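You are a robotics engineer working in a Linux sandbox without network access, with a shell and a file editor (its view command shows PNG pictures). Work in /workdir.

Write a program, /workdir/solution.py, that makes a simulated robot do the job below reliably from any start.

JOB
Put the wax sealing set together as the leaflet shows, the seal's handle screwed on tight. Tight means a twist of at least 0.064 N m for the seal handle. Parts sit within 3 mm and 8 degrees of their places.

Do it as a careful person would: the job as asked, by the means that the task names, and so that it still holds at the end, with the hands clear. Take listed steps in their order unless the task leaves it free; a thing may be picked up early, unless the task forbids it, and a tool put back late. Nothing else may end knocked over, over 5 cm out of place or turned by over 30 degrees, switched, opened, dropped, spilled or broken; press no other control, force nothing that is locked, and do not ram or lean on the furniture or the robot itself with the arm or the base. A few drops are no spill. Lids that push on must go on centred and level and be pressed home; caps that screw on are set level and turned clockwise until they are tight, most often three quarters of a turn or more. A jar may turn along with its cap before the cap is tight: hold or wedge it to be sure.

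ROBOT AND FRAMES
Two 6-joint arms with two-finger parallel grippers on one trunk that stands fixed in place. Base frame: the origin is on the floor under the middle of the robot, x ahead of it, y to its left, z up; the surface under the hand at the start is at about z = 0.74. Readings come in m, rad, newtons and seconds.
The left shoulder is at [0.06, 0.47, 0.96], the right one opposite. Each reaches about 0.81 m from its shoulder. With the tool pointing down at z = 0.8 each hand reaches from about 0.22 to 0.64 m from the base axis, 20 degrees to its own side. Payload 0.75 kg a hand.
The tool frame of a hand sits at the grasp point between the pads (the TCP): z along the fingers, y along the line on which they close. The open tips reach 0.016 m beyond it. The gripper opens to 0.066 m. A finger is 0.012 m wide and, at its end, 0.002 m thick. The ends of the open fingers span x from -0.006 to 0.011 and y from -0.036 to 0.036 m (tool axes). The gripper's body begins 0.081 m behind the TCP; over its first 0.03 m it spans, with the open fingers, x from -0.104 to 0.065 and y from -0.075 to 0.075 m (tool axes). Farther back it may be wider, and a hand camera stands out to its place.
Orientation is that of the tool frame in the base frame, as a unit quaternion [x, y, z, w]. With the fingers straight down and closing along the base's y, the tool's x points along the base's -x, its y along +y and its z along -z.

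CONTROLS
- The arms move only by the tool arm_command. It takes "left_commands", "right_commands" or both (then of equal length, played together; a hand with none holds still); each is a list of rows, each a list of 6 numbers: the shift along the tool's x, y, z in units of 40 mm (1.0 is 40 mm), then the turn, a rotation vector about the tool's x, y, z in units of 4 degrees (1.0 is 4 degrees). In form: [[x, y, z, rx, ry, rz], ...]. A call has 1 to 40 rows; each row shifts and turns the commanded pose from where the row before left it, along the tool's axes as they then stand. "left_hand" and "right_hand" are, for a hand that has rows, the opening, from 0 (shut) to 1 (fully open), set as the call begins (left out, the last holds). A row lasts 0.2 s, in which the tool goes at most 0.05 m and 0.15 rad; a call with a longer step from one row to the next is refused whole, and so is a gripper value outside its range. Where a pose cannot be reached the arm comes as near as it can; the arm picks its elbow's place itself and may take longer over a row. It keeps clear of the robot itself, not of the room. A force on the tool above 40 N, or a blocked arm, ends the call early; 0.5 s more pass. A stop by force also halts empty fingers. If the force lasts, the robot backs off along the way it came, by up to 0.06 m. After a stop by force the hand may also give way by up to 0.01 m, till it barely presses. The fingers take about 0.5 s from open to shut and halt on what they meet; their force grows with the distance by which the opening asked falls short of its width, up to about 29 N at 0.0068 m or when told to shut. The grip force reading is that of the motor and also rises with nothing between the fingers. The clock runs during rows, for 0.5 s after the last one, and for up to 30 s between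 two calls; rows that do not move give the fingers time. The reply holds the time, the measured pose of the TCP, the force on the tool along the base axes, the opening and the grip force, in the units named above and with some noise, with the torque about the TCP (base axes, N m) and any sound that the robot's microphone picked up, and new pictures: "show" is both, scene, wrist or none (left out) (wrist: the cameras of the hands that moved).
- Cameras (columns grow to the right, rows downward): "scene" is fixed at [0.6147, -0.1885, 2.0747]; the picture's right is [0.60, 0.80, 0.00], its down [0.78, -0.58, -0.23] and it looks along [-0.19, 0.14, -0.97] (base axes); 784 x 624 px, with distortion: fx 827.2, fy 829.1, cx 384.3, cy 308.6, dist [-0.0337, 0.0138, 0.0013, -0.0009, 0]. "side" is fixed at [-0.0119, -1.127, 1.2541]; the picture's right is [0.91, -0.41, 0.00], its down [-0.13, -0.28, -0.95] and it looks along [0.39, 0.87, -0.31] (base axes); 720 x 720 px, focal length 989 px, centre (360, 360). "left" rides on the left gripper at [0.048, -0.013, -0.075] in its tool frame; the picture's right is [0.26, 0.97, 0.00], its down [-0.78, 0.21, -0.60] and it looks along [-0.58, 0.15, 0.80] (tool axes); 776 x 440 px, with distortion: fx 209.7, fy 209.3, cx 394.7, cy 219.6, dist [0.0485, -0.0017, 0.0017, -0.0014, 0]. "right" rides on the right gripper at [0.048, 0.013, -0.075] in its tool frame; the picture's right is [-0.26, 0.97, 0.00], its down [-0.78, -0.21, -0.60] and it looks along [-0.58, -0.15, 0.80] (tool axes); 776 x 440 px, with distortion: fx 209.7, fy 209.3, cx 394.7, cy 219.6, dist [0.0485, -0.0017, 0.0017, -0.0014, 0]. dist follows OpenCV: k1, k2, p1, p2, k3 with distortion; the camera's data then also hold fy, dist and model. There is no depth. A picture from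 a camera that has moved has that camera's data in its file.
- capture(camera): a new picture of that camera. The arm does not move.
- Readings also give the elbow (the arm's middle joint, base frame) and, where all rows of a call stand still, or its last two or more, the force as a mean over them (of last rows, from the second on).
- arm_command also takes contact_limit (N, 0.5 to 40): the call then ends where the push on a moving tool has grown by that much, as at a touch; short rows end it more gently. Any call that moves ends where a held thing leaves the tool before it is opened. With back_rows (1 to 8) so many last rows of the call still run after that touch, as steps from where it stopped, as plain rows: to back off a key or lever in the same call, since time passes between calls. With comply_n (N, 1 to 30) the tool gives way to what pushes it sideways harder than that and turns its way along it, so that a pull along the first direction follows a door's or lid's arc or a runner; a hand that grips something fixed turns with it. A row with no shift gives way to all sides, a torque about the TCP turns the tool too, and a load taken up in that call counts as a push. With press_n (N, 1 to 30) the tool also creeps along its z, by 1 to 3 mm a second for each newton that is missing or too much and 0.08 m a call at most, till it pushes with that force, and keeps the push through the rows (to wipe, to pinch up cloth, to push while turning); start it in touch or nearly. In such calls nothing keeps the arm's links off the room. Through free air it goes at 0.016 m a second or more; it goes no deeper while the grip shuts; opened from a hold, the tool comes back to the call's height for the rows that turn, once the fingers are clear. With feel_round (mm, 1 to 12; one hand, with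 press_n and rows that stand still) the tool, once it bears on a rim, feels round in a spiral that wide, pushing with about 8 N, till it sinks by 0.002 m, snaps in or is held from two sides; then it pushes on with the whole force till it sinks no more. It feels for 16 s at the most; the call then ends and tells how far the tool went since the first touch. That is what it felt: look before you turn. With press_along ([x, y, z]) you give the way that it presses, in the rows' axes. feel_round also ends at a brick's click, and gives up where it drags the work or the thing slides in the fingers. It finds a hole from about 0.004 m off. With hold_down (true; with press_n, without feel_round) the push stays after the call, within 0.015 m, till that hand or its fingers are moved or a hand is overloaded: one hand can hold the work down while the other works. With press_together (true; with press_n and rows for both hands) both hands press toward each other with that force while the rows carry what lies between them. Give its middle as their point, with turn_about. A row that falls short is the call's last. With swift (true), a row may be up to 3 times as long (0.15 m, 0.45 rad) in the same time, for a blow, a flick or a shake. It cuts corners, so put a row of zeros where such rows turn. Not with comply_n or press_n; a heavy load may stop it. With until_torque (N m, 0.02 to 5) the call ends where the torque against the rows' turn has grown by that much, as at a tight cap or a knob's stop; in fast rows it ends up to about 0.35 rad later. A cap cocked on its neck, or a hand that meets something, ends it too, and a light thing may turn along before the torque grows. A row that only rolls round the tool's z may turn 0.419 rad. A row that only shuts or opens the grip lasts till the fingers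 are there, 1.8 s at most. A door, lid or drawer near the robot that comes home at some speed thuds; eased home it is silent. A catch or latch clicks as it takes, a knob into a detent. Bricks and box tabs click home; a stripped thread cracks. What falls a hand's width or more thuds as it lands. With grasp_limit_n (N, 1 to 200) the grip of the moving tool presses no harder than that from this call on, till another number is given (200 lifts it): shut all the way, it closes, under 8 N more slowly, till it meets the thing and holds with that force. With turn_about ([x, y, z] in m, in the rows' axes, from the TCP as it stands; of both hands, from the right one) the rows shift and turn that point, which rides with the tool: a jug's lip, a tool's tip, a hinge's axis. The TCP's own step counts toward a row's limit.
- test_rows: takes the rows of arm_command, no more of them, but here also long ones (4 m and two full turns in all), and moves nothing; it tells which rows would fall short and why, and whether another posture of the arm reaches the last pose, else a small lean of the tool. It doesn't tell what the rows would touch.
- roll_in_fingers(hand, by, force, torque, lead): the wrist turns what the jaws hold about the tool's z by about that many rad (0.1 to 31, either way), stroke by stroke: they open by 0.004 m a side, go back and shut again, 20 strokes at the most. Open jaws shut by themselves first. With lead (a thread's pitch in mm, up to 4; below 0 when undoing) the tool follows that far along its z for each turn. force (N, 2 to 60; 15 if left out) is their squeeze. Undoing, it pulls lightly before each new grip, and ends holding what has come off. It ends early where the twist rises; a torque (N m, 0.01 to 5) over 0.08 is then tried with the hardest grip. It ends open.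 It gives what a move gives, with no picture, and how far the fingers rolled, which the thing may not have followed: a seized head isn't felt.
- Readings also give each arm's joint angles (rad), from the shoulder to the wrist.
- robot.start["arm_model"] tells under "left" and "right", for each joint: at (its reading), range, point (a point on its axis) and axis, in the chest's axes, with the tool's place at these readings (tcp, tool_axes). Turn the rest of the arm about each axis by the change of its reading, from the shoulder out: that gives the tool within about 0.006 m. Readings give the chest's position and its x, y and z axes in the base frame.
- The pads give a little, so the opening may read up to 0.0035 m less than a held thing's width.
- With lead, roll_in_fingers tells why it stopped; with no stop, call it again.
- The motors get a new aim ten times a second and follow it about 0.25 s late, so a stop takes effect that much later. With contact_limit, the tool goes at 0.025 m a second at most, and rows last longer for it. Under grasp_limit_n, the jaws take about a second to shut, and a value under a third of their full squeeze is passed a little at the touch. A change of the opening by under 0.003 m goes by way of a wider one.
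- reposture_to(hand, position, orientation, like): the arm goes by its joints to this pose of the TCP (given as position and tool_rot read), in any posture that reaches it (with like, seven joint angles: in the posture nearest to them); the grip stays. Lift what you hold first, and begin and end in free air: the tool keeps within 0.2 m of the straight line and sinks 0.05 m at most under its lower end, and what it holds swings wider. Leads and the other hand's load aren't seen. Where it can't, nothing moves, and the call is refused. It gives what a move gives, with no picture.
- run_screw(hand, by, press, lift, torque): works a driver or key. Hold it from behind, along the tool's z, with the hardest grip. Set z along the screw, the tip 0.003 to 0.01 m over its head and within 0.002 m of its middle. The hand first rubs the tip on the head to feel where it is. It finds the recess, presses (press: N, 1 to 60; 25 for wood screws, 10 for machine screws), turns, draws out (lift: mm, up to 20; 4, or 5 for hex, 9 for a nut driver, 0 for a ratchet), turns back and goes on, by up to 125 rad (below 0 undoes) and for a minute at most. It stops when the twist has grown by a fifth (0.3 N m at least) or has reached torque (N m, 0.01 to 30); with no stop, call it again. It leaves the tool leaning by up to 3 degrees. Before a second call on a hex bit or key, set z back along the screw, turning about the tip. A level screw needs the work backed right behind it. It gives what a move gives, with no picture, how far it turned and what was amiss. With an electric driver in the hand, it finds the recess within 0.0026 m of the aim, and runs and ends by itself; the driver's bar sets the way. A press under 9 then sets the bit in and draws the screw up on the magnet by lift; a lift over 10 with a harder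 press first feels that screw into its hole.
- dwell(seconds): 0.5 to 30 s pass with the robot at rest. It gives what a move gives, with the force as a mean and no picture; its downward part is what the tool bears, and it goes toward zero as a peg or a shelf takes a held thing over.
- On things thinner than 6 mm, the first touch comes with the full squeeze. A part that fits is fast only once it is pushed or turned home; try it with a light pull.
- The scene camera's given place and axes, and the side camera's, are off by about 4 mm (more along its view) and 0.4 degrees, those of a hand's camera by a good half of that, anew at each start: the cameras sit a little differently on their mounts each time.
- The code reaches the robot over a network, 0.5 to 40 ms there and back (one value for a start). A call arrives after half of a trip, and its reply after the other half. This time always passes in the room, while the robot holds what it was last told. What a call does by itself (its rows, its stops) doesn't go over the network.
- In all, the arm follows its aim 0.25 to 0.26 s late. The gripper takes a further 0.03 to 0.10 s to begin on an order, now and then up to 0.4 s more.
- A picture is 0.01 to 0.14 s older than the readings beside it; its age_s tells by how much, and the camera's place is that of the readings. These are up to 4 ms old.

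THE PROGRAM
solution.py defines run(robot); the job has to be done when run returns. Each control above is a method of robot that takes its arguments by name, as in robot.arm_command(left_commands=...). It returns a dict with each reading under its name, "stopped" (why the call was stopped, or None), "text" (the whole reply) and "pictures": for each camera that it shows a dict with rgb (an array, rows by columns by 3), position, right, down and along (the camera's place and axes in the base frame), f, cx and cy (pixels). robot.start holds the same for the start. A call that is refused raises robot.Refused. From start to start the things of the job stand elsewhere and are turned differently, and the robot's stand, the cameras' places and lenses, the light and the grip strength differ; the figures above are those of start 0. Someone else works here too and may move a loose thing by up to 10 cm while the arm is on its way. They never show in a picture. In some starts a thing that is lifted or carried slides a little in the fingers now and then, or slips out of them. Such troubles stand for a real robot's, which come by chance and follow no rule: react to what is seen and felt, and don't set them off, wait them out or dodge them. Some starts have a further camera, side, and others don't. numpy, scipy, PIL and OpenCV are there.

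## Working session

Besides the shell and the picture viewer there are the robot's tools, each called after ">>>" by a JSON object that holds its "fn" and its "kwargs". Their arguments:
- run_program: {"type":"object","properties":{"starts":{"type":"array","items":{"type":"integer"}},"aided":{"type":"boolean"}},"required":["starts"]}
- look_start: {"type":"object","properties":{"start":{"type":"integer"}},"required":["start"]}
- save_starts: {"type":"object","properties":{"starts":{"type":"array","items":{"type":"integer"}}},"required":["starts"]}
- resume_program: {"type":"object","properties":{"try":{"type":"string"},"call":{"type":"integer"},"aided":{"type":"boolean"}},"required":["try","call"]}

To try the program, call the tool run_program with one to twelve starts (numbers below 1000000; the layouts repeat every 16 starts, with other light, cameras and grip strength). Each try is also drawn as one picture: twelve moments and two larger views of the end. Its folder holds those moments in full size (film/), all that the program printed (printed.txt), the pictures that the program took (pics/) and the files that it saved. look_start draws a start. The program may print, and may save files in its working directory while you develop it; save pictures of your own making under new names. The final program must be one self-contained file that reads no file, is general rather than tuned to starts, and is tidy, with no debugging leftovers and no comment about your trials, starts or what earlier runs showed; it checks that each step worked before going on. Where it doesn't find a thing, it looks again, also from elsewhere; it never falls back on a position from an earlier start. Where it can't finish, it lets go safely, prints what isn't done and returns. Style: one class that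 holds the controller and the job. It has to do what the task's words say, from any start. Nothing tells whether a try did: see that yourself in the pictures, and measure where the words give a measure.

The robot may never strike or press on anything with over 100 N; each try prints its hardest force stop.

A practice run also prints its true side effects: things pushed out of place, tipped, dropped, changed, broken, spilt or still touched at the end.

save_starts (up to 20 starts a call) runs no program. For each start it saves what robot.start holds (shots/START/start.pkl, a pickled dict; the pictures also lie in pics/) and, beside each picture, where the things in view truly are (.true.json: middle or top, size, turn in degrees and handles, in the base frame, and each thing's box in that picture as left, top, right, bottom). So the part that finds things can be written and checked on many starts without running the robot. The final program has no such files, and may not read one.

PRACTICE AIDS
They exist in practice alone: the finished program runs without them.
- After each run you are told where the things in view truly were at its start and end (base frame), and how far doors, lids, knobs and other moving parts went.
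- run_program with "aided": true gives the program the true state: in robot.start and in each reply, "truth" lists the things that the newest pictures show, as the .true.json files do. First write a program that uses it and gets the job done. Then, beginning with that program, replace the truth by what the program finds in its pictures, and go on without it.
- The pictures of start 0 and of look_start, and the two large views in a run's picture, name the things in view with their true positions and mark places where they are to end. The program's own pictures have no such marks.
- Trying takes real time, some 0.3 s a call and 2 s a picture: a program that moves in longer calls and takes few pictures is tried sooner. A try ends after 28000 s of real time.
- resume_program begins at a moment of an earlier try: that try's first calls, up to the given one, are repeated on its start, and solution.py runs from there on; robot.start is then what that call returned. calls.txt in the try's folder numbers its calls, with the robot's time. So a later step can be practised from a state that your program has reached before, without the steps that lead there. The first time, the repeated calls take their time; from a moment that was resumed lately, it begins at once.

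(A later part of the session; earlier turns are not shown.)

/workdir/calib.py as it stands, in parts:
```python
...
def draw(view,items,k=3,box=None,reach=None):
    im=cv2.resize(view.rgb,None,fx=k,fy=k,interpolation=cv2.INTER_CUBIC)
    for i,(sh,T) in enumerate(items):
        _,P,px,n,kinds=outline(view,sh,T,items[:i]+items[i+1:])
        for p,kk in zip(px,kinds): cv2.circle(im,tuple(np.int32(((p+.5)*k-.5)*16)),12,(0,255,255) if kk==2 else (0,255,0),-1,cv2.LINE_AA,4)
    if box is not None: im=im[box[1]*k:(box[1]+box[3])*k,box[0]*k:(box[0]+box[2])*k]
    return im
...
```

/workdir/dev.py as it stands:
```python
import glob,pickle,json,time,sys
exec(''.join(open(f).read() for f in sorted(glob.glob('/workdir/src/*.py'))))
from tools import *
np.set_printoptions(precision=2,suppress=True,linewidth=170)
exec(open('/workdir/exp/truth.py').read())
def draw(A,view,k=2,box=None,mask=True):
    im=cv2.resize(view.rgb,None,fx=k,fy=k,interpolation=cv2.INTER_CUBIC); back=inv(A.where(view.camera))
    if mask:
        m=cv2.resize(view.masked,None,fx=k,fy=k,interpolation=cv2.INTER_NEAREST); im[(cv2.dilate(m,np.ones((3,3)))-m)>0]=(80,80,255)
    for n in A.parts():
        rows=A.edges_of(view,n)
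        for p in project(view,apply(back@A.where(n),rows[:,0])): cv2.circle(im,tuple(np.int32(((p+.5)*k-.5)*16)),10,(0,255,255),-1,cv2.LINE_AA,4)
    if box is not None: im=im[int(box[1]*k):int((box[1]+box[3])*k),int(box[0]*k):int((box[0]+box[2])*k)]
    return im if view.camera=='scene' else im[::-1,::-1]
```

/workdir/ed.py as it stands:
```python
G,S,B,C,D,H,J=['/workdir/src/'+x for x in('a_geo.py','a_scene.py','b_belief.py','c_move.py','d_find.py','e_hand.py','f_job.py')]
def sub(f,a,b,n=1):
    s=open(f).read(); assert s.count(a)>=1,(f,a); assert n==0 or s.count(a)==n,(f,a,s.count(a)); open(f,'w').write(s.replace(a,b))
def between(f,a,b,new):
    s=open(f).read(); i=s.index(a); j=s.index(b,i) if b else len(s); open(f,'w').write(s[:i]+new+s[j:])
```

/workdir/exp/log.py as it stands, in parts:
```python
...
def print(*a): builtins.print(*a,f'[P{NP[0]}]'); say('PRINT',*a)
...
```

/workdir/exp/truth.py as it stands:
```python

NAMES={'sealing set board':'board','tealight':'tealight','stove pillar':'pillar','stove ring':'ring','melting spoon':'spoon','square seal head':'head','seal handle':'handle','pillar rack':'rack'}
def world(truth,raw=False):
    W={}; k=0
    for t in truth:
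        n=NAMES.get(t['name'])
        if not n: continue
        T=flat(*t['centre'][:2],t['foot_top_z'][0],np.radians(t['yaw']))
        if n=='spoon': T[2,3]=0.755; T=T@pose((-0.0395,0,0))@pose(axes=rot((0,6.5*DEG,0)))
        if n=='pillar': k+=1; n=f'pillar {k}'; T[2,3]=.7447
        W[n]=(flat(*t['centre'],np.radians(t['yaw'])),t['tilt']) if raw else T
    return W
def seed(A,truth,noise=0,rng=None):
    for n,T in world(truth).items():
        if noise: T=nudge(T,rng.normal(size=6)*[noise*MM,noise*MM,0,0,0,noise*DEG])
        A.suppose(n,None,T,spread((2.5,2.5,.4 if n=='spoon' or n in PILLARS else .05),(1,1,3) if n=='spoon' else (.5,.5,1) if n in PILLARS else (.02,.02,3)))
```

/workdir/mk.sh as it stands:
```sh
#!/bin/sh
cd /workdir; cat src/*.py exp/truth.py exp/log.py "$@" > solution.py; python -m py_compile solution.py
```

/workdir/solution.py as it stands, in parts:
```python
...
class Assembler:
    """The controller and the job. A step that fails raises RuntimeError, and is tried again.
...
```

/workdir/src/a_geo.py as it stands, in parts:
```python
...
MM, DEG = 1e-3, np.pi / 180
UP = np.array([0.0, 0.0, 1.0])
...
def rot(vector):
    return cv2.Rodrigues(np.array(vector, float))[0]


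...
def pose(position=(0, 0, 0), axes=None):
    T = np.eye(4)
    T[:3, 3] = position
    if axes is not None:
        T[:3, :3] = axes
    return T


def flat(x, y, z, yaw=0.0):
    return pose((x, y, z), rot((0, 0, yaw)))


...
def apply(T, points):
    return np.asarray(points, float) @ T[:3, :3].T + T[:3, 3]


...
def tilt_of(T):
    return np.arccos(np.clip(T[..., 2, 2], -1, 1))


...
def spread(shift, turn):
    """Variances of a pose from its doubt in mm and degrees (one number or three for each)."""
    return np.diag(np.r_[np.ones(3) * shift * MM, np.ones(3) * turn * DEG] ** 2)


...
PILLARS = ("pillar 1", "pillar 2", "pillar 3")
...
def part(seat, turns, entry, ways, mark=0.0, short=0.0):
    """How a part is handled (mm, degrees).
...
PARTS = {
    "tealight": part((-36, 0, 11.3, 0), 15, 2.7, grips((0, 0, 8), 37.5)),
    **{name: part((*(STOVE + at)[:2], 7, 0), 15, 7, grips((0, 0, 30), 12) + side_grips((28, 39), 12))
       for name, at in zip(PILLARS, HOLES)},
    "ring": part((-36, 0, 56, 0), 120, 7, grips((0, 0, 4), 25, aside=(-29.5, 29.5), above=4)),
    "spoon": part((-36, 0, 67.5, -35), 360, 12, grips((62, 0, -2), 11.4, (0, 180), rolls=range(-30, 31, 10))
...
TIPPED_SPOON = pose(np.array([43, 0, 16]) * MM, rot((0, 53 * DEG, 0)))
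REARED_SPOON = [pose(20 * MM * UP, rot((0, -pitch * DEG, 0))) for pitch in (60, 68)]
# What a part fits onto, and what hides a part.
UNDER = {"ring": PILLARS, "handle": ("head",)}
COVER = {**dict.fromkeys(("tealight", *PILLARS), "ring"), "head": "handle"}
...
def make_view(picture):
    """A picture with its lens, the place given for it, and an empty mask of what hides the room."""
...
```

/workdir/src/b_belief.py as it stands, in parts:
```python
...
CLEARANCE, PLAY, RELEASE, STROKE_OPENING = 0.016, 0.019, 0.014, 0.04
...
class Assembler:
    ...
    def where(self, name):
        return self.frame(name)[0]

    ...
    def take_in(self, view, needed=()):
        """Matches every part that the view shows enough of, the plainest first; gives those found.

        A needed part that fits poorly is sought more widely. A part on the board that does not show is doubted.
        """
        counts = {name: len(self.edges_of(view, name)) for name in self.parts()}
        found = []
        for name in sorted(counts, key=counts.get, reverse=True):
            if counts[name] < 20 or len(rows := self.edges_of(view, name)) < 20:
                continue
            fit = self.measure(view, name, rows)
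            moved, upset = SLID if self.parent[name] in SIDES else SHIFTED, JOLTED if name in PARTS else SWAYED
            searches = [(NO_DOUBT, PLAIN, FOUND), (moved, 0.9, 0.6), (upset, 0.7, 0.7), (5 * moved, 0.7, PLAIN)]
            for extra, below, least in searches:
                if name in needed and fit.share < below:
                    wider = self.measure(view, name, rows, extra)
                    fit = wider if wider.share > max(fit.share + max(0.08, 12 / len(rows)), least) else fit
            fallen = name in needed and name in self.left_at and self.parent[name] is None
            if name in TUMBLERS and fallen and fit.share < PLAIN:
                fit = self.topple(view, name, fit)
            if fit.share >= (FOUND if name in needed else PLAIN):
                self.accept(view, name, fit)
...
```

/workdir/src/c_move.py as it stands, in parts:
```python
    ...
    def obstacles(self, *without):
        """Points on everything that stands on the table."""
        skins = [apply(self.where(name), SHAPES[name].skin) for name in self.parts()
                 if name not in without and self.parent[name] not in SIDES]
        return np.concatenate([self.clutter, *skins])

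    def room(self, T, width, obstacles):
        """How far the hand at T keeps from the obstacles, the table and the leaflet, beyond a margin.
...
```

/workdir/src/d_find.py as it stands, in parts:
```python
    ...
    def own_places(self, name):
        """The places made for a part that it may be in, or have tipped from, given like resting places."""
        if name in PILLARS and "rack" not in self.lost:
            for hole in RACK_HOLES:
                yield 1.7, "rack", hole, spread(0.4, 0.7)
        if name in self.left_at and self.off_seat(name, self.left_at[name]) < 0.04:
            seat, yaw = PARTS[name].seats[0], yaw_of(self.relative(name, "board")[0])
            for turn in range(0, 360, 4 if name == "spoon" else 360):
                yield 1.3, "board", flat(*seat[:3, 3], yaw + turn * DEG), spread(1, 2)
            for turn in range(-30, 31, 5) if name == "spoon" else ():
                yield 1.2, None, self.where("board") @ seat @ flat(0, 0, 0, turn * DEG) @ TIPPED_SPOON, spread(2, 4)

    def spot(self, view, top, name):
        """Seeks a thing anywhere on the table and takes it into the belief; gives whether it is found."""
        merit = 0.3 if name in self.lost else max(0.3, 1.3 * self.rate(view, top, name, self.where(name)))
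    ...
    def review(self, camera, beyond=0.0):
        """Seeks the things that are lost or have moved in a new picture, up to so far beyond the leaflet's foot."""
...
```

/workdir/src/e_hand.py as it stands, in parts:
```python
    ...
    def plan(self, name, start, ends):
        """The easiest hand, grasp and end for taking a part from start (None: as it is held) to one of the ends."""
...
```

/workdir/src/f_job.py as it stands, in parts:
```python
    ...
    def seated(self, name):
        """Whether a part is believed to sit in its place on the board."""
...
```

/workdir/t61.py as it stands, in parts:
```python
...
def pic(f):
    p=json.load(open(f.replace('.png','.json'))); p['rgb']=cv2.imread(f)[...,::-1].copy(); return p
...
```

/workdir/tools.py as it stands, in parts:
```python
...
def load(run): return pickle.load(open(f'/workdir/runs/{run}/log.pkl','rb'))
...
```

>>> {"fn": "resume_program", "kwargs": {"try": "059_start334", "call": 266}}

```text
start 334: the program ran to its end; ended at 672 s after 235 calls; force stops 0; side effects: none; picture: runs/060_start334/film.png
truly, at the start (base frame, m): sealing set board middle [0.568, -0.005, 0.747], turned -94.0 degrees; tealight middle [0.593, 0.194, 0.747], turned -37.0 degrees; stove pillar middle [0.449, 0.151, 0.773], turned -88.0 degrees; stove pillar middle [0.451, 0.105, 0.773], turned -88.0 degrees; stove pillar middle [0.452, 0.059, 0.773], turned -88.0 degrees; stove ring middle [0.552, -0.214, 0.745], turned 89.0 degrees; melting spoon middle [0.448, -0.135, 0.748], turned -73.0 degrees; square seal head middle [0.371, -0.073, 0.75], turned -51.0 degrees; seal handle middle [0.4, 0.248, 0.773], turned 70.0 degrees; pillar rack middle [0.451, 0.082, 0.746], turned -88.0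 degrees; letter-m type block middle [0.476, 0.33, 0.752], turned -87.0 degrees; letter-t type block middle [0.461, 0.41, 0.752], turned -85.0 degrees; letter-u type block middle [0.561, 0.335, 0.752], turned -94.0 degrees; letter-w type block middle [0.426, 0.483, 0.752], turned -86.0 degrees; sealing set leaflet middle [0.745, -0.025, 0.873], turned -90.0 degrees; maple washi roll middle [0.356, -0.454, 0.755], turned -90.0 degrees
truly, at the end (base frame, m): sealing set board middle [0.563, -0.002, 0.747], turned -91.0 degrees; tealight middle [0.563, 0.035, 0.759], turned -21.0 degrees; stove pillar middle [0.548, 0.008, 0.775], turned 21.0 degrees; stove pillar middle [0.549, 0.061, 0.775], turned -37.0 degrees; stove pillar middle [0.595, 0.034, 0.775], turned -9.0 degrees; stove ring middle [0.563, 0.033, 0.801], turned -91.0 degrees; melting spoon middle [0.448, -0.135, 0.748], turned -73.0 degrees; square seal head middle [0.371, -0.073, 0.75], turned -51.0 degrees; seal handle middle [0.4, 0.248, 0.773], turned 70.0 degrees; pillar rack middle [0.451, 0.083, 0.746], turned -88.0 degrees; sealing set leaflet middle [0.745, -0.025, 0.873], turned -90.0 degrees; letter-w type block middle [0.426, 0.483, 0.752], turned -86.0 degrees; locking wedge middle [0.411, 0.55, 0.75], turned -10.0 degrees; letter-t type block middle [0.461, 0.41, 0.752], turned -85.0 degrees; letter-u type block middle [0.561, 0.335, 0.752], turned -94.0 degrees; letter-v type block middle [0.481, 0.545, 0.752], turned -95.0 degrees
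ring seated [P47]
CAP [P47]
```

```bash
cd /workdir; grep -v "^ *c \[" runs/060_start334/log.txt | grep -v "held\|>travel" | cut -c1-170 | head -70; ./mk.sh exp/r378.py
```

```text
>anchor left  #2 t347/169
>anchor right  #3 t348/170
>recover  #4 t349/170
 >survey  #5 t351/171
  P1 #8 boa/224:93 spo/123:92 rac/121:100 han/55:95 pil1/43:40 pil2/43:26 pil3/43:28 tea/42:110 hea/41:85
doubted ['pillar 3']
>fit ring  #8 t358/177
 plan ring cost=2.432 hand=right grasp=[-19.1  22.   20.9]/-148/140 width=0.0245 end=1 turn=[0. 0. 0.]/0/0
 >set_down ring  #8 t358/177
  >plan_stopover ring None None  #8 t358/177
  <plan_stopover cost=3.214 hand=right grasp=[-19.1  22.   20.9]/-148/140 width=0.0245 end=0 turn=[0. 0. 0.]/0/0 place=[ 570. -165.  740.]/-58/0
  >put ring None [ 570. -165.  740.]/-58/0  #8 t358/178
   P2 #12 rin/386:94 boa/158:93
   P3 #15 rin/390:85+84 boa/185:84
   >settle right [ 578.9 -137.2  763.9]/153/140 [ 10.  -28.7  19.1] 3  #15 t370/187
   P4 #18 rin/390:79+78 boa/188:79
   >sink right [ 578.9 -137.2  760.9]/153/140 [ 10.  -28.8  19.1] 0 3  #18 t372/189
   P5 #24 rin/390:90 boa/202:86
   P6 #29 rin/437:87+87 boa/195:79
doubted ['pillar 3']
>align left  #29 t382/196
 P7 #36 lef/80:99(5mm) boa/367:91(6mm) spo/100:85 tea/92:82 pil2/82:17 pil3/81:23 pil1/76:30 rin/70:97
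 P8 #39 boa/240:95 rac/192:95 rin/123:100 pil2/81:27 hea/72:85 pil3/51:22 pil1/48:19 tea/38:102
doubted ['pillar 1', 'pillar 2', 'pillar 3']
>inspect  #39 t411/210
 P9 #42 boa/331:79+80 tea/91:84 pil2/83:23 pil2/83:22+36+27+36 pil3/83:25 pil3/83:27+39+83(4mmW) pil1/76:41 pil1/76:37+67+89(1mmW) rin/71:97 spo/63:79
    pillar 1 on board [-36.7  31.6   7. ] ax[12.7  4.9] yaw-2.9 
    pillar 2 on board [-62.4 -15.5   7. ] ax[ 0.  -0.2] yaw0.0 
    pillar 3 on board [ -8.3 -16.2  10.4] ax[-14.8  -0.2] yaw13.2 
 P10 #48 boa/292:96 pil3/84:86 tea/76:112 pil1/75:88 rin/71:87 rac/55:96 pil2/59:41 pil2/59:42+49+71(7mmW)
    pillar 2 on board [-58.  -15.4   1.3] ax[ 17.2 -11.7] yaw-0.8 
>fit pillar 1  #48 t440/223
 plan pillar 1 cost=2.822 hand=left grasp=[-9.4 -5.4 44.7]/-150/130 width=0.012 end=0 turn=[0. 0. 0.]/0/0
 >plan_stopover pillar 1 [598.7  27.4 748.2]/-96/13  #48 t440/223
 <plan_stopover cost=4.775 hand=left grasp=[-11.2  -6.4  42.4]/-150/120 width=0.012 end=22 turn=[0. 0. 0.]/0/0 place=[555. 225. 746.]/152/90
 >take pillar 1 cost=2.822 hand=left grasp=[-9.4 -5.4 44.7]/-150/130 width=0.012 end=0 turn=[0. 0. 0.]/0/0  #48 t440/228
  P11 #54 boa/213:92 spo/128:75 pil1/83:86+88 rin/83:96 pil3/80:79 tea/44:85 pil2/22:82
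     pillar 1 on board [-36.7  31.    8.2] ax[12.5  4.1] yaw-3.1 
  P12 #57 boa/194:91 pil1/160:83+86 pil3/153:70 spo/124:72 tea/105:80 rin/102:96 pil2/63:46
     pillar 1 on board [-36.8  31.    8.3] ax[12.6  4. ] yaw-2.9 
  P13 #60 boa/319:84 pil1/146:84 tea/118:67 pil2/117:23 spo/100:78 pil3/78:60
  >settle left [596.8  27.3 794.4]/112/143 across=0.8 height=1.3 #60 t476/245
  P14 #65 boa/332:70 pil2/127:37 tea/117:91(5mm) spo/114:75 pil3/105:63 pil1/90:78+80
 <take True
 plan pillar 1 cost=1.725 hand=left grasp=[-10.8  -6.2  44.9]/-150/128 width=0.0106 end=23 turn=[0. 0. 0.]/0/0
 >put pillar 1 board [-36.  31.   7.]/-15/0  #65 t481/250
  P15 #70 boa/179:89+89 spo/150:74 pil3/143:24 tea/123:112 rin/118:91 pil1/107:92 pil2/90:46
  P16 #73 boa/203:90 spo/151:71 pil3/140:21 tea/120:106 pil2/110:47 pil1/106:82+81 rin/89:92
  >settle left [592.2  40.7 802.2]/104/130 [27.6 -0.  37.3] 0.6  #73 t491/260
  P17 #78 boa/193:93 spo/141:66 pil3/138:28 tea/120:104 pil2/113:50 pil1/106:83+80 rin/82:93
  >sink left [592.3  40.8 792.1]/104/130 [27.7  0.  37.2] 0.007 0.6  #78 t495/264
  P18 #88 boa/178:84+85 spo/128:70 pil2/121:46 tea/120:107 pil1/88:78+76 pil3/74:24 rin/57:88 rac/53:91
  P19 #93 boa/172:90 pil1/157:87+85 spo/154:75 pil3/142:30 tea/123:112 pil2/103:40 rin/81:89
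     pillar 1 on board [-35.7  31.4   7. ] ax[0.7 0.1] yaw-14.9 
doubted ['pillar 2', 'pillar 3']
>inspect  #93 t508/276
>fit pillar 2  #93 t508/276
 plan pillar 2 cost=0.6478 hand=left grasp=[-3.8 -2.2 47.7]/-150/155 width=0.012 end=1 turn=[0. 0. 0.]/0/0
 >take pillar 2 cost=0.6478 hand=left grasp=[-3.8 -2.2 47.7]/-150/155 width=0.012 end=1 turn=[0. 0. 0.]/0/0  #93 t508/276
  P20 #98 boa/315:87 rin/144:95 pil3/81:19 pil1/76:89 rac/71:96 pil2/71:48 pil2/71:46+66+93(10mmW) tea/62:101
     pillar 2 on board [-63.5 -13.6   9.5] ax[ 23.4 -15.1] yaw-2.3 
  P21 #101 boa/243:94 pil2/134:78+78 rac/70:100 tea/48:86 pil3/44:7 rin/31:97 pil1/24:83
     pillar 2 on board [-63.8 -14.1  10.4] ax[ 23.3 -15.1] yaw-2.8 
  P22 #104 boa/221:90 pil2/168:81 pil3/131:12 rac/91:90 rin/54:96 tea/52:99
  >settle left [534.7  43.7 793.8]/106/155 across=0.8 height=1.3 #104 t522/285
  P23 #109 boa/217:92 rac/131:98 pil2/113:84+85 spo/57:70 tea/24:125
 <take True
 plan pillar 2 cost=0.3081 hand=left grasp=[-4.3 -2.5 47.1]/-149/154 width=0.0111 end=1 turn=[0. 0. 0.]/0/0
 >put pillar 2 board [-62.8 -15.5   7. ]/15/0  #109 t528/289
  P24 #114 boa/360:85+86 spo/136:73 pil2/110:85+90 rac/80:100 rin/47:98 pil3/37:14 tea/30:87
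```

>>> {"fn": "resume_program", "kwargs": {"try": "059_start334", "call": 342}}

```text
start 334: the program ran to its end; ended at 1830 s after 435 calls; force stops 0; side effects: none; picture: runs/061_start334/film.png
truly, at the start (base frame, m): sealing set board middle [0.568, -0.005, 0.747], turned -94.0 degrees; tealight middle [0.593, 0.194, 0.747], turned -37.0 degrees; stove pillar middle [0.449, 0.151, 0.773], turned -88.0 degrees; stove pillar middle [0.451, 0.105, 0.773], turned -88.0 degrees; stove pillar middle [0.452, 0.059, 0.773], turned -88.0 degrees; stove ring middle [0.552, -0.214, 0.745], turned 89.0 degrees; melting spoon middle [0.448, -0.135, 0.748], turned -73.0 degrees; square seal head middle [0.371, -0.073, 0.75], turned -51.0 degrees; seal handle middle [0.4, 0.248, 0.773], turned 70.0 degrees; pillar rack middle [0.451, 0.082, 0.746], turned -88.0 degrees; letter-m type block middle [0.476, 0.33, 0.752], turned -87.0 degrees; letter-t type block middle [0.461, 0.41, 0.752], turned -85.0 degrees; letter-u type block middle [0.561, 0.335, 0.752], turned -94.0 degrees; letter-w type block middle [0.426, 0.483, 0.752], turned -86.0 degrees; sealing set leaflet middle [0.745, -0.025, 0.873], turned -90.0 degrees; maple washi roll middle [0.356, -0.454, 0.755], turned -90.0 degrees
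truly, at the end (base frame, m): sealing set board middle [0.567, -0.004, 0.747], turned -93.0 degrees; tealight middle [0.568, 0.033, 0.759], turned -23.0 degrees; stove pillar middle [0.551, 0.007, 0.775], turned -37.0 degrees; stove pillar middle [0.541, 0.035, 0.761], turned -29.0 degrees; stove pillar middle [0.6, 0.03, 0.775], turned 2.0 degrees; stove ring middle [0.571, -0.157, 0.745], turned 76.0 degrees; melting spoon middle [0.448, -0.135, 0.748], turned -73.0 degrees; square seal head middle [0.371, -0.073, 0.75], turned -51.0 degrees; seal handle middle [0.4, 0.248, 0.773], turned 70.0 degrees; maple washi roll middle [0.356, -0.454, 0.755], turned -90.0 degrees; spotted washi roll middle [0.356, -0.527, 0.747], turned -90.0 degrees; letter-w type block middle [0.426, 0.483, 0.752], turned -86.0 degrees; daisy washi roll middle [0.429, -0.454, 0.747], turned -90.0 degrees; locking wedge middle [0.411, 0.55, 0.75], turned -10.0 degrees; striped washi roll middle [0.356, -0.6, 0.747], turned -90.0 degrees; maple washi roll middle [0.429, -0.527, 0.747], turned -90.0 degrees
Step failed: not where it should be: pillar 2 [P11]
Step failed: not where it should be: pillar 2 [P15]
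Step failed: not where it should be: pillar 2 [P20]
Step failed: the left hand does not get to the pillar 2 [P26]
Step failed: out of the hands' reach: pillar 2 [P27]
Step failed: not where it should be: pillar 2 [P38]
Step failed: cannot find: pillar 2 [P52]
Step failed: cannot find: pillar 2 [P66]
Step failed: cannot find: pillar 2 [P80]
Step failed: cannot find: pillar 2 [P94]
Not done: pillar 2, ring, spoon, head, handle, tightening the handle [P94]
```

```bash
cd /workdir; export OMP_NUM_THREADS=1; cat src/*.py > solution.py; grep -v "^ *c \[" runs/061_start334/log.txt | grep -v "held\|>travel" | cut -c1-175 | sed -n 18,85p; cat > t73.py <<'E'
from t61 import *
ims=[]
for n in (9,11,12,15,20,25):
    s,v=pickle.load(open(f'runs/061_start334/p{n:03d}.pkl','rb'))
    A=Assembler.__new__(Assembler); vars(A).update(s)
    v['rgb']=cv2.imdecode(v['rgb'],1); v['masked']=cv2.imdecode(v['masked'],0); v=SimpleNamespace(**v)
    im=draw(A,v,2,mask=False)[...,::-1]; im=im[250:880,400:1150].copy(); cv2.putText(im,str(n),(5,30),0,1,(0,255,255),2); ims.append(cv2.resize(im,(525,441),interpolation=cv2.INTER_AREA))
cv2.imwrite('v334c.png',np.vstack([np.hstack(ims[:3]),np.hstack(ims[3:])]))
E
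python3 t73.py
```

```text
   P5 #24 rin/368:94 spo/108:74 boa/85:73 rac/66:89 pil3/32:97 han/26:88 hea/22:86
   P6 #29 rin/413:96 rac/104:69 boa/95:86 spo/73:71 pil3/50:90 han/27:93
doubted ['pillar 2']
>align left  #29 t440/85
 P7 #36 lef/80:99(5mm) boa/368:86(6mm) spo/100:83 pil2/81:16 pil3/81:79 tea/83:107 pil1/76:84 rin/69:96
 P8 #39 boa/244:93 rac/197:98 rin/122:98 pil2/81:17 hea/72:78 pil3/51:75 pil1/47:83 tea/36:115
doubted ['pillar 2']
>inspect  #39 t469/99
 P9 #42 boa/308:82+83 rin/112:99 tea/89:100 pil2/83:23 pil2/83:24+27+58+23 pil3/82:76 pil1/78:90 spo/54:81
    pillar 2 on board [-62.4 -15.6   7. ] ax[ 0.1 -0.2] yaw0.0 
 P10 #48 boa/282:99 pil1/79:89 pil3/80:94 tea/72:111 rin/74:85 rac/58:100 pil2/48:25 pil2/48:31+65+60+79(15mmW)
    pillar 2 on board [-49.8 -24.2   6.9] ax[ 0.2 -0.4] yaw4.2 
>fit pillar 2  #48 t497/113
 plan pillar 2 cost=0.5846 hand=left grasp=[-2.1 -2.1 47.7]/-135/160 width=0.012 end=1 turn=[0. 0. 0.]/0/0
 >take pillar 2 cost=0.5846 hand=left grasp=[-2.1 -2.1 47.7]/-135/160 width=0.012 end=1 turn=[0. 0. 0.]/0/0  #48 t497/113
  P11 #54 boa/349:88 spo/151:69 pil3/81:81 pil2/80:21 pil2/80:22+32+30+39 tea/72:99 pil1/72:92 rac/22:95
     pillar 2 on board [-49.8 -24.2   6.9] ax[ 0.2 -0.4] yaw4.2 
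PRINT Step failed: not where it should be: pillar 2
>recover  #54 t521/122
 >survey  #55 t523/123
  P12 #58 boa/204:92 spo/111:80 rac/85:100 pil2/54:26 pil3/55:78 pil1/51:84 tea/48:107
  spot pillar 2 False
  P13 #64 boa/282:98 rin/151:99 rac/144:94 han/62:97 pil2/56:36 pil3/56:93 pil1/53:87 tea/36:118
  spot pillar 2 (None, '[533.5  22.1 754.3] ax[-11.3   2.8] yaw36.9')
  P14 #68 boa/228:92 spo/123:94 rac/121:100 rin/98:87 han/54:96 pil1/43:91 pil3/43:77 hea/41:85 tea/37:108 pil2/27:67
doubted ['pillar 2']
>inspect  #68 t562/144
>fit pillar 2  #68 t562/144
 plan pillar 2 cost=1.062 hand=left grasp=[ 3.1  3.1 47.7]/45/155 width=0.012 end=15 turn=[0. 0. 0.]/0/0
 >take pillar 2 cost=1.062 hand=left grasp=[ 3.1  3.1 47.7]/45/155 width=0.012 end=15 turn=[0. 0. 0.]/0/0  #68 t562/144
  P15 #72 boa/261:89 rin/149:97 rac/122:90 pil2/85:48 pil2/85:33+46+66+44 pil3/83:81 pil1/79:89 tea/80:95 spo/62:82
PRINT Step failed: not where it should be: pillar 2
>recover  #72 t575/149
 >survey  #73 t576/150
  P16 #76 boa/202:92 spo/107:81 rac/90:100 pil2/59:54 tea/52:111 pil1/52:87 pil3/49:82
  spot pillar 2 False
  P17 #82 boa/284:97 rin/148:99 rac/142:94 pil2/84:69 han/62:98 pil3/56:86 pil1/53:91 tea/33:117
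  spot pillar 2 False
  P18 #86 boa/228:92 spo/123:97 rac/121:100 rin/98:87 han/54:96 pil1/43:93 pil3/43:77 hea/41:83 tea/37:108 pil2/27:56
  spot pillar 2 (None, '[563.7   5.2 751. ] ax[-7.6 -0.2] yaw-0.6')
>fit pillar 2  #86 t619/173
 plan pillar 2 cost=1.235 hand=left grasp=[-5.   2.9 47.4]/150/150 width=0.012 end=8 turn=[0. 0. 0.]/0/0
 >take pillar 2 cost=1.235 hand=left grasp=[-5.   2.9 47.4]/150/150 width=0.012 end=8 turn=[0. 0. 0.]/0/0  #86 t619/173
  P19 #90 boa/269:91 rin/208:95 pil3/151:90 pil2/90:71 pil2/90:69+74(7mm) tea/80:86 pil1/72:88
 <take False
>fit pillar 2  #90 t633/179
 plan pillar 2 cost=1.108 hand=left grasp=[-3.8  2.2 47.7]/150/155 width=0.012 end=8 turn=[0. 0. 0.]/0/0
 >take pillar 2 cost=1.108 hand=left grasp=[-3.8  2.2 47.7]/150/155 width=0.012 end=8 turn=[0. 0. 0.]/0/0  #90 t633/179
  P20 #93 boa/294:88 spo/92:64 tea/80:102 rin/75:97 pil1/76:91 pil3/75:87 pil2/43:51 pil2/43:37+65+77+65
PRINT Step failed: not where it should be: pillar 2
>recover  #93 t637/181
 >survey  #94 t638/182
  P21 #97 boa/213:92 spo/112:81 rac/83:100 tea/52:108 pil1/52:87 pil3/40:92 pil2/30:33
  spot pillar 2 False
  P22 #103 boa/293:96 rin/149:99 rac/142:93 han/62:98 pil1/53:91 pil3/41:88 tea/36:118 pil2/28:57
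  spot pillar 2 (None, '[525.1   8.4 759.1] ax[28. 50.] yaw155.1')
  P23 #107 boa/227:93 spo/123:95 rac/121:100 rin/98:87 han/54:96 pil2/46:76 pil1/43:93 pil3/43:81 hea/41:83 tea/37:108
>fit pillar 2  #107 t680/205
 plan pillar 2 cost=5.571 hand=left grasp=[-10.3 -10.3  39.6]/-135/110 width=0.012 end=21 turn=[ 0.  0. 56.]/-1/180
 >plan_stopover pillar 2 [524.3  10.3 757.8]/145/90  #107 t680/205
 <plan_stopover cost=5.279 hand=left grasp=[-10.3 -10.3  39.6]/-135/110 width=0.012 end=21 turn=[ 0.  0. 56.]/-1/180 place=[420. 210. 746.]/-76/90
 >take pillar 2 cost=5.571 hand=left grasp=[-10.3 -10.3  39.6]/-135/110 width=0.012 end=21 turn=[ 0.  0. 56.]/-1/180  #107 t680/216
  P24 #112 boa/380:90 rin/192:94 pil2/166:69 pil2/166:69+74+73+77(4mm) spo/149:67 pil3/81:93 tea/77:109 pil1/71:86 rac/38:100
  P25 #115 boa/344:88 rin/133:94 tea/126:100 pil2/98:57 pil2/98:57+61+59+60 pil1/66:68 pil3/57:98 spo/49:90 rac/40:80
  P26 #118 boa/334:87 rin/149:91 tea/131:103 pil2/95:37 pil1/64:72 pil3/62:85 rac/28:100
  >settle left [526.4  29.3 764.6]/76/129 across=0.8 height=1.3 #118 t710/234
PRINT Step failed: the left hand does not get to the pillar 2
>recover  #119 t711/235
```

View /workdir/v334c.png

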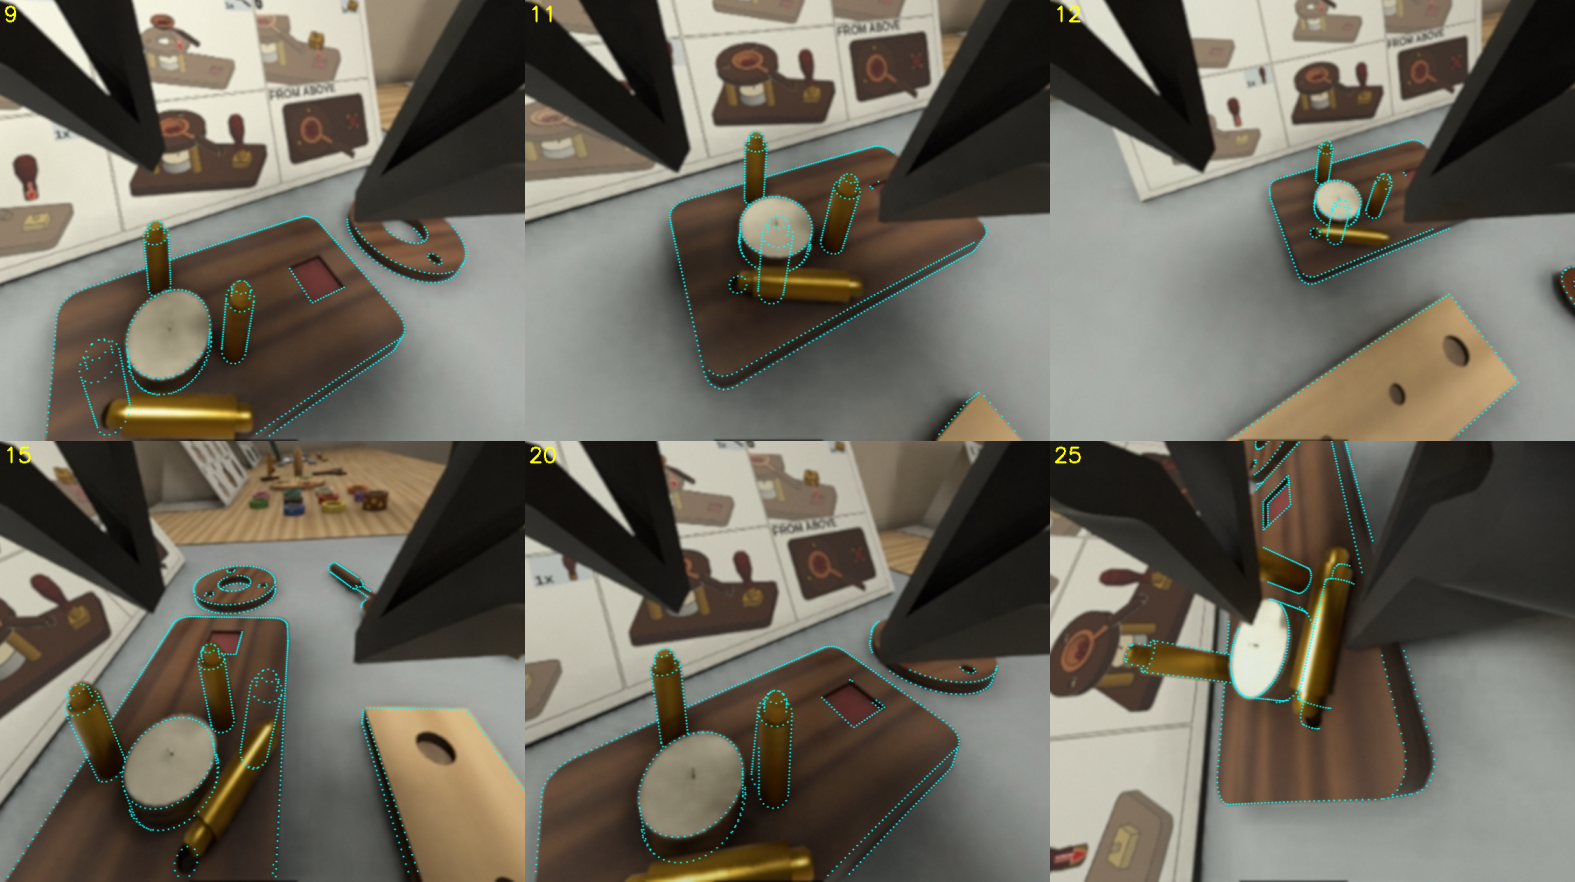

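```bash
cd /workdir; export OMP_NUM_THREADS=1 OPENBLAS_NUM_THREADS=1; python3 - <<'E'
from ed import *
sub(G,"""# What a part fits onto, and what hides a part.
""","""# How a pillar lies if it falls out of its hole (seen from its seat).
FALLEN_PILLAR = pose(13 * MM * UP, rot((0, 89 * DEG, 0)))
# What a part fits onto, and what hides a part.
""")
sub(D,""" @ TIPPED_SPOON, spread(2, 4)
""",""" @ TIPPED_SPOON, spread(2, 4)
            for turn in range(0, 360, 6) if name in PILLARS else ():
                yield 1.3, None, self.where("board") @ seat @ flat(0, 0, 0, turn * DEG) @ FALLEN_PILLAR, spread(1, 2)
""")
E
cat > t74.py <<'E'
from t61 import *
def brief(T): return f'mid {(apply(T,28*MM*UP)*1e3).round()} axis {T[:3,2]}'
for n in map(int,sys.argv[1:]):
    s,v=pickle.load(open(f'runs/061_start334/p{n:03d}.pkl','rb'))
    A=Assembler.__new__(Assembler); vars(A).update(s)
    rgb=cv2.imdecode(v['rgb'],1); m=cv2.imdecode(v['masked'],0)
    w=make_view({**pic('runs/059_start334/pics/'+{'scene':'006_scene','left camera':'011_left','right camera':'023_right'}[v['camera']]+'.png'),'rgb':rgb}); w.masked=m; w.given=v['given']; w.camera=v['camera']
    A.lost.add('pillar 2'); A.left_at['pillar 2']=(A.where('board')@PARTS['pillar 2'].seats[0])[:3,3]
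    A.capture=lambda c: w; t=time.time(); A.review(v['camera'].split()[0])
    print(n,v['camera'],A.lost,brief(A.where('pillar 2')),round(time.time()-t))
    if not A.lost:
        p=A.plan('pillar 2',A.where('pillar 2'),A.where('board')@PARTS['pillar 2'].seats); print('  cost',p.cost, p.cost<np.inf and (A.room(A.where('pillar 2')@p.turn@p.grasp,p.width+PLAY,A.obstacles('pillar 2')),np.degrees(tilt_of(A.where('pillar 2')@p.turn@p.grasp))))
E
python3 t74.py 12 14 & python3 t74.py 13 17; wait
```

```text
12 left camera {'pillar 2'} mid [544.  44. 775.] axis [-0.01  0.    1.  ] 3
14 scene set() mid [653. 174. 768.] axis [ 0. -0.  1.] 2
  cost 0.9747140218211063 (np.float64(0.002445099492740002), np.float64(150.00115246879935))
13 right camera set() mid [539.  33. 760.] axis [-0.49 -0.87 -0.01] 3
  cost 6.414175878987753 (np.float64(-0.0010508716182953699), np.float64(129.65673406377394))
17 right camera set() mid [539.  33. 760.] axis [-0.49 -0.87 -0.  ] 3
  cost 6.550047974013628 (np.float64(-0.0011465629252647908), np.float64(129.82481919547715))
```

```bash
cd /workdir; cat > exp/stop2.py <<'E'

_adv2=Assembler.advance; _rec2=Assembler.recover
def adv2(s):
    if s.seated('pillar 2') and 'pillar 2' not in s.doubted: print('pillar seated'); raise SystemExit()
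    _adv2(s)
def rec2(s):
    if SIM[0]>720: raise SystemExit()
    _rec2(s)
Assembler.advance=adv2; Assembler.recover=rec2; CAP=800
E
./mk.sh exp/r378.py exp/stop2.py
```

```text
(no output)
```

>>> {"fn": "resume_program", "kwargs": {"try": "059_start334", "call": 342}}

```text
start 334: the program ran to its end; ended at 573 s after 106 calls; force stops 0; side effects: none; picture: runs/062_start334/film.png
truly, at the start (base frame, m): sealing set board middle [0.568, -0.005, 0.747], turned -94.0 degrees; tealight middle [0.593, 0.194, 0.747], turned -37.0 degrees; stove pillar middle [0.449, 0.151, 0.773], turned -88.0 degrees; stove pillar middle [0.451, 0.105, 0.773], turned -88.0 degrees; stove pillar middle [0.452, 0.059, 0.773], turned -88.0 degrees; stove ring middle [0.552, -0.214, 0.745], turned 89.0 degrees; melting spoon middle [0.448, -0.135, 0.748], turned -73.0 degrees; square seal head middle [0.371, -0.073, 0.75], turned -51.0 degrees; seal handle middle [0.4, 0.248, 0.773], turned 70.0 degrees; pillar rack middle [0.451, 0.082, 0.746], turned -88.0 degrees; letter-m type block middle [0.476, 0.33, 0.752], turned -87.0 degrees; letter-t type block middle [0.461, 0.41, 0.752], turned -85.0 degrees; letter-u type block middle [0.561, 0.335, 0.752], turned -94.0 degrees; letter-w type block middle [0.426, 0.483, 0.752], turned -86.0 degrees; sealing set leaflet middle [0.745, -0.025, 0.873], turned -90.0 degrees; maple washi roll middle [0.356, -0.454, 0.755], turned -90.0 degrees
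truly, at the end (base frame, m): sealing set board middle [0.561, 0.0, 0.747], turned -95.0 degrees; tealight middle [0.564, 0.036, 0.759], turned -26.0 degrees; stove pillar middle [0.552, 0.064, 0.775], turned -22.0 degrees; stove pillar middle [0.529, 0.043, 0.761], turned -27.0 degrees; stove pillar middle [0.596, 0.032, 0.775], turned 0.0 degrees; stove ring middle [0.572, -0.155, 0.745], turned 77.0 degrees; melting spoon middle [0.448, -0.135, 0.748], turned -73.0 degrees; square seal head middle [0.371, -0.073, 0.75], turned -51.0 degrees; seal handle middle [0.4, 0.248, 0.773], turned 70.0 degrees; pillar rack middle [0.451, 0.083, 0.746], turned -88.0 degrees; sealing set leaflet middle [0.745, -0.025, 0.873], turned -90.0 degrees; maple washi roll middle [0.356, -0.454, 0.755], turned -90.0 degrees; spotted washi roll middle [0.356, -0.527, 0.747], turned -90.0 degrees; letter-u type block middle [0.561, 0.335, 0.752], turned -94.0 degrees; letter-m type block middle [0.476, 0.33, 0.752], turned -87.0 degrees; daisy washi roll middle [0.429, -0.454, 0.747], turned -90.0 degrees
pillar seated [P20]
CAP [P20]
```

```bash
cd /workdir; cat src/*.py > solution.py; grep -v "^ *c \[" runs/062_start334/log.txt | grep -v "held\|>travel" | cut -c1-175 | sed -n 28,75p
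```

```text
 P10 #48 boa/284:97 pil1/83:88 pil3/80:92 rin/85:93 tea/73:108 rac/59:100 pil2/44:27 pil2/44:27+55+68+77(36mmW)
    pillar 2 on board [-32.2 -34.6   6.8] ax[0.5 2.4] yaw39.6 
>fit pillar 2  #48 t498/51
 plan pillar 2 cost=0.5799 hand=left grasp=[-4.3 -1.1 47.7]/-165/155 width=0.012 end=2 turn=[0. 0. 0.]/0/0
 >take pillar 2 cost=0.5799 hand=left grasp=[-4.3 -1.1 47.7]/-165/155 width=0.012 end=2 turn=[0. 0. 0.]/0/0  #48 t498/51
  P11 #54 boa/364:91 spo/106:75 pil2/80:29 pil2/80:24+46+34+81(30mmW) pil1/75:92 pil3/72:85 tea/79:109
     pillar 2 on board [ -8.9 -15.8   6.6] ax[0.1 1. ] yaw42.0 
 <take False
>fit pillar 2  #54 t522/60
 plan pillar 2 cost=0.9738 hand=left grasp=[-5.6 -1.5 47.4]/-165/150 width=0.012 end=2 turn=[0. 0. 0.]/0/0
 >take pillar 2 cost=0.9738 hand=left grasp=[-5.6 -1.5 47.4]/-165/150 width=0.012 end=2 turn=[0. 0. 0.]/0/0  #54 t522/60
  P12 #57 boa/324:83 rin/125:98 tea/80:100 pil3/73:79 pil1/72:88 pil2/48:90+90
     pillar 2 on board [ -9.  -15.6   6.5] ax[0.1 0.7] yaw43.5 
  P13 #60 boa/359:80 rin/181:94 pil3/162:78 pil2/93:86+88 tea/79:106 pil1/44:91
     pillar 2 on board [ -9.  -15.8   6.8] ax[0.1 0.7] yaw42.6 
  P14 #63 boa/330:78 pil3/159:87 tea/129:90 pil2/158:90 rin/85:95
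  >settle left [546.4   5.8 794.4]/144/150 across=0.8 height=1.3 #63 t531/65
  P15 #70 boa/343:79(5mm) tea/117:79 pil2/92:74 pil2/92:80+78 rin/80:98 pil3/69:57
 <take True
 plan pillar 2 cost=0.3766 hand=left grasp=[-5.6 -1.5 45.6]/-165/152 width=0.011 end=3 turn=[0. 0. 0.]/0/0
 >put pillar 2 board [-62.8 -15.5   7. ]/45/0  #70 t538/70
  P16 #75 boa/372:79+78 rin/153:96 pil2/114:82+83 pil3/61:3 tea/41:98
  P17 #78 boa/390:80+79 rin/180:97 pil3/123:9 pil2/113:86+86 tea/45:100
  >settle left [546.2  61.9 802.8]/159/151 [16.9 -0.6 42.8] 0.6  #78 t549/79
  P18 #87 boa/386:74 boa/386:76+75 rin/177:97 pil3/117:7 pil2/113:81+83 tea/85:100
  >sink left [546.2  62.1 792.8]/159/151 [16.9 -0.5 42.9] 0.007 0.6  #87 t556/83
  P19 #101 boa/349:74 boa/349:73+71 rin/152:98 pil3/82:1 pil2/96:72 pil2/96:75+72 tea/65:96
  P20 #106 boa/402:86 rin/202:98 pil2/159:75 pil2/159:75+74 pil3/78:6 tea/51:105
     pillar 2 on board [-62.8 -15.9   6.6] ax[0.1 0.9] yaw45.2 
PRINT pillar seated
PRINT CAP
```

```bash
cd /workdir; python3 - <<'E'
from ed import *
sub(B,"""        A needed part that fits poorly is sought more widely. A part on the board that does not show is doubted.
""","""        A needed part that fits poorly is sought more widely, but a pillar on the board not as far as its neighbours.
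        A part on the board that does not show is doubted.
""")
sub(B,"for extra, below, least in searches:","""for extra, below, least in searches[:3 if name in PILLARS and self.parent[name] == "board" else 4]:""")
E
./mk.sh exp/r378.py exp/stop2.py
```

```text
(no output)
```

>>> {"fn": "resume_program", "kwargs": {"try": "059_start334", "call": 342}}

```text
start 334: the program ran to its end; ended at 815 s after 160 calls; force stops 0; side effects: wax board is still touched; wax pillar1 is still touched; picture: runs/063_start334/film.png
truly, at the start (base frame, m): sealing set board middle [0.568, -0.005, 0.747], turned -94.0 degrees; tealight middle [0.593, 0.194, 0.747], turned -37.0 degrees; stove pillar middle [0.449, 0.151, 0.773], turned -88.0 degrees; stove pillar middle [0.451, 0.105, 0.773], turned -88.0 degrees; stove pillar middle [0.452, 0.059, 0.773], turned -88.0 degrees; stove ring middle [0.552, -0.214, 0.745], turned 89.0 degrees; melting spoon middle [0.448, -0.135, 0.748], turned -73.0 degrees; square seal head middle [0.371, -0.073, 0.75], turned -51.0 degrees; seal handle middle [0.4, 0.248, 0.773], turned 70.0 degrees; pillar rack middle [0.451, 0.082, 0.746], turned -88.0 degrees; letter-m type block middle [0.476, 0.33, 0.752], turned -87.0 degrees; letter-t type block middle [0.461, 0.41, 0.752], turned -85.0 degrees; letter-u type block middle [0.561, 0.335, 0.752], turned -94.0 degrees; letter-w type block middle [0.426, 0.483, 0.752], turned -86.0 degrees; sealing set leaflet middle [0.745, -0.025, 0.873], turned -90.0 degrees; maple washi roll middle [0.356, -0.454, 0.755], turned -90.0 degrees
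truly, at the end (base frame, m): sealing set board middle [0.57, -0.005, 0.747], turned -94.0 degrees; tealight middle [0.573, 0.03, 0.759], turned -22.0 degrees; stove pillar middle [0.555, 0.005, 0.775], turned -37.0 degrees; stove pillar middle [0.547, 0.032, 0.761], turned -18.0 degrees; stove pillar middle [0.603, 0.028, 0.775], turned 7.0 degrees; stove ring middle [0.57, -0.156, 0.745], turned 77.0 degrees; melting spoon middle [0.448, -0.135, 0.748], turned -73.0 degrees; square seal head middle [0.371, -0.073, 0.75], turned -51.0 degrees; seal handle middle [0.4, 0.248, 0.773], turned 70.0 degrees; pillar rack middle [0.451, 0.083, 0.746], turned -88.0 degrees; sealing set leaflet middle [0.745, -0.025, 0.873], turned -90.0 degrees; maple washi roll middle [0.356, -0.454, 0.755], turned -90.0 degrees; spotted washi roll middle [0.356, -0.527, 0.747], turned -90.0 degrees; daisy washi roll middle [0.429, -0.454, 0.747], turned -90.0 degrees; striped washi roll middle [0.356, -0.6, 0.747], turned -90.0 degrees; maple washi roll middle [0.429, -0.527, 0.747], turned -90.0 degrees
Step failed: the left hand does not get to the pillar 2 [P16]
Step failed: missed by the fingers: pillar 2 [P20]
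Step failed: out of the hands' reach: pillar 2 [P22]
Step failed: out of the hands' reach: pillar 2 [P25]
Step failed: the left hand does not get to the pillar 2 [P31]
CAP [P31]
```

```bash
cd /workdir; cat src/*.py > solution.py; grep -v "^ *c \[" runs/063_start334/log.txt | grep -v "held\|>travel" | cut -c1-175 | sed -n 28,80p
```

```text
 P10 #48 boa/279:99 pil1/81:91 pil3/80:91 tea/73:108 rin/72:99 pil2/52:23 pil2/52:25+40+63 rac/58:98
    pillar 2 on board [-62.4 -15.6   7. ] ax[ 0.1 -0.2] yaw0.0 
>survey  #48 t498/55
 P11 #54 boa/184:92 spo/109:79 rac/89:100 pil3/55:73 pil2/53:36 pil1/51:86 tea/40:106
 spot pillar 2 False
 P12 #60 boa/280:96 rin/151:99 rac/144:94 han/62:100 pil2/57:30 pil3/56:93 pil1/51:90 tea/36:108
 spot pillar 2 (None, '[551.9  57.4 759.7] ax[-27.9 -50. ] yaw-13.2')
 P13 #64 boa/228:93 spo/123:94 rac/121:100 rin/97:88 han/55:96 pil2/45:64 pil1/43:93 pil3/43:81 hea/41:83 tea/37:108
doubted ['pillar 2']
>inspect  #64 t558/85
>fit pillar 2  #64 t558/85
 plan pillar 2 cost=6.424 hand=left grasp=[-9.7 -9.7 41. ]/-135/115 width=0.012 end=21 turn=[0. 0. 0.]/-1/0
 >plan_stopover pillar 2 [551.9  57.4 759.7]/-13/90  #64 t558/85
 <plan_stopover cost=6.641 hand=left grasp=[-10.3 -10.3  39.6]/-135/110 width=0.012 end=21 turn=[0. 0. 0.]/-1/0 place=[510. 240. 746.]/-180/90
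 >take pillar 2 cost=6.424 hand=left grasp=[-9.7 -9.7 41. ]/-135/115 width=0.012 end=21 turn=[0. 0. 0.]/-1/0  #64 t558/94
  P14 #69 boa/377:95 rin/196:93 pil2/164:80+76 spo/85:73 pil3/158:85 tea/78:103 pil1/66:86 rac/34:100
  P15 #72 boa/344:86 rin/162:95 tea/147:104 pil2/131:70 pil2/131:70+69 pil1/66:80 pil3/67:88 rac/32:100 spo/31:71
  P16 #75 boa/345:82 pil2/152:76 rin/141:95 tea/133:103 pil1/64:70 pil3/54:98 rac/29:100
  >settle left [522.6  26.2 770.2]/77/130 across=0.8 height=1.3 #75 t586/107
PRINT Step failed: the left hand does not get to the pillar 2
>recover  #78 t589/109
 TEXT left hand out of reach, approached as far as the arm can: row 1 (row 1: the arm can't take that pose from this posture; short by 0.0 m and 0.052 rad)
 >survey  #80 t593/112
  P17 #84 boa/226:94 spo/123:95 rac/121:100 rin/97:90 han/54:96 pil2/46:61 pil1/43:93 pil3/43:79 hea/41:83 tea/37:108
>fit pillar 2  #84 t605/117
 plan pillar 2 cost=6.718 hand=left grasp=[-13.3   3.6  41. ]/165/115 width=0.012 end=1 turn=[ 0.  0. 56.]/0/180
 >plan_stopover pillar 2 [552.   56.5 760.3]/-156/90  #84 t605/117
 <plan_stopover cost=7.112 hand=left grasp=[-13.3   3.6  41. ]/165/115 width=0.012 end=1 turn=[ 0.  0. 56.]/0/180 place=[450. 225. 746.]/108/90
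 >take pillar 2 cost=6.718 hand=left grasp=[-13.3   3.6  41. ]/165/115 width=0.012 end=1 turn=[ 0.  0. 56.]/0/180  #84 t605/126
  P18 #89 boa/270:94 rac/175:100 pil2/165:94 pil3/159:89 tea/133:102
  P19 #92 boa/329:95 rac/185:99 pil2/164:98 pil3/159:87 tea/107:98
  P20 #95 boa/340:94 rac/187:100 pil2/164:91 pil3/159:87 tea/118:58
  >settle left [540.5  45.9 773.8]/-127/151 across=0.8 height=1.3 #95 t634/139
PRINT Step failed: missed by the fingers: pillar 2
>recover  #104 t642/145
 >survey  #106 t646/147
  P21 #109 boa/245:95(4mm) rac/104:39 spo/80:84 rin/68:93 hea/72:76 pil2/60:55 pil1/51:86 pil3/48:67 tea/38:102
  spot pillar 2 (None, '[647.8   2.2 745.9] ax[ -0.6 -57.3] yaw-86.9')
  P22 #113 boa/232:33 spo/123:95 rac/121:100 rin/97:89 han/55:96 pil2/44:43 pil1/43:40 pil3/43:53 hea/41:83 tea/36:38
  spot board False
>fit pillar 2  #113 t665/160
 plan pillar 2 cost=inf
 >plan_stopover pillar 2 [647.8   2.2 745.9]/-87/89  #113 t665/160
 <plan_stopover cost=inf
PRINT Step failed: out of the hands' reach: pillar 2
>recover  #113 t665/163
 >survey  #113 t665/163
  P23 #117 boa/267:92 rac/107:36 rin/97:99 hea/72:44 spo/50:76 tea/51:108 pil3/53:79 pil1/49:88 pil2/38:71
  spot pillar 2 False
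  P24 #123 boa/289:93(4mm) rin/198:94 rac/132:28 pil3/55:91 pil1/54:83 tea/38:99 pil2/30:80 spo/31:16
  spot pillar 2 (None, '[647.9 -20.3 746. ] ax[-0.8 57.3] yaw91.5')
  P25 #127 boa/232:33 spo/123:95 rac/121:100 rin/97:90 han/56:98 pil2/44:61 pil1/43:33 pil3/43:51 hea/41:83 tea/37:30
  spot board False
```

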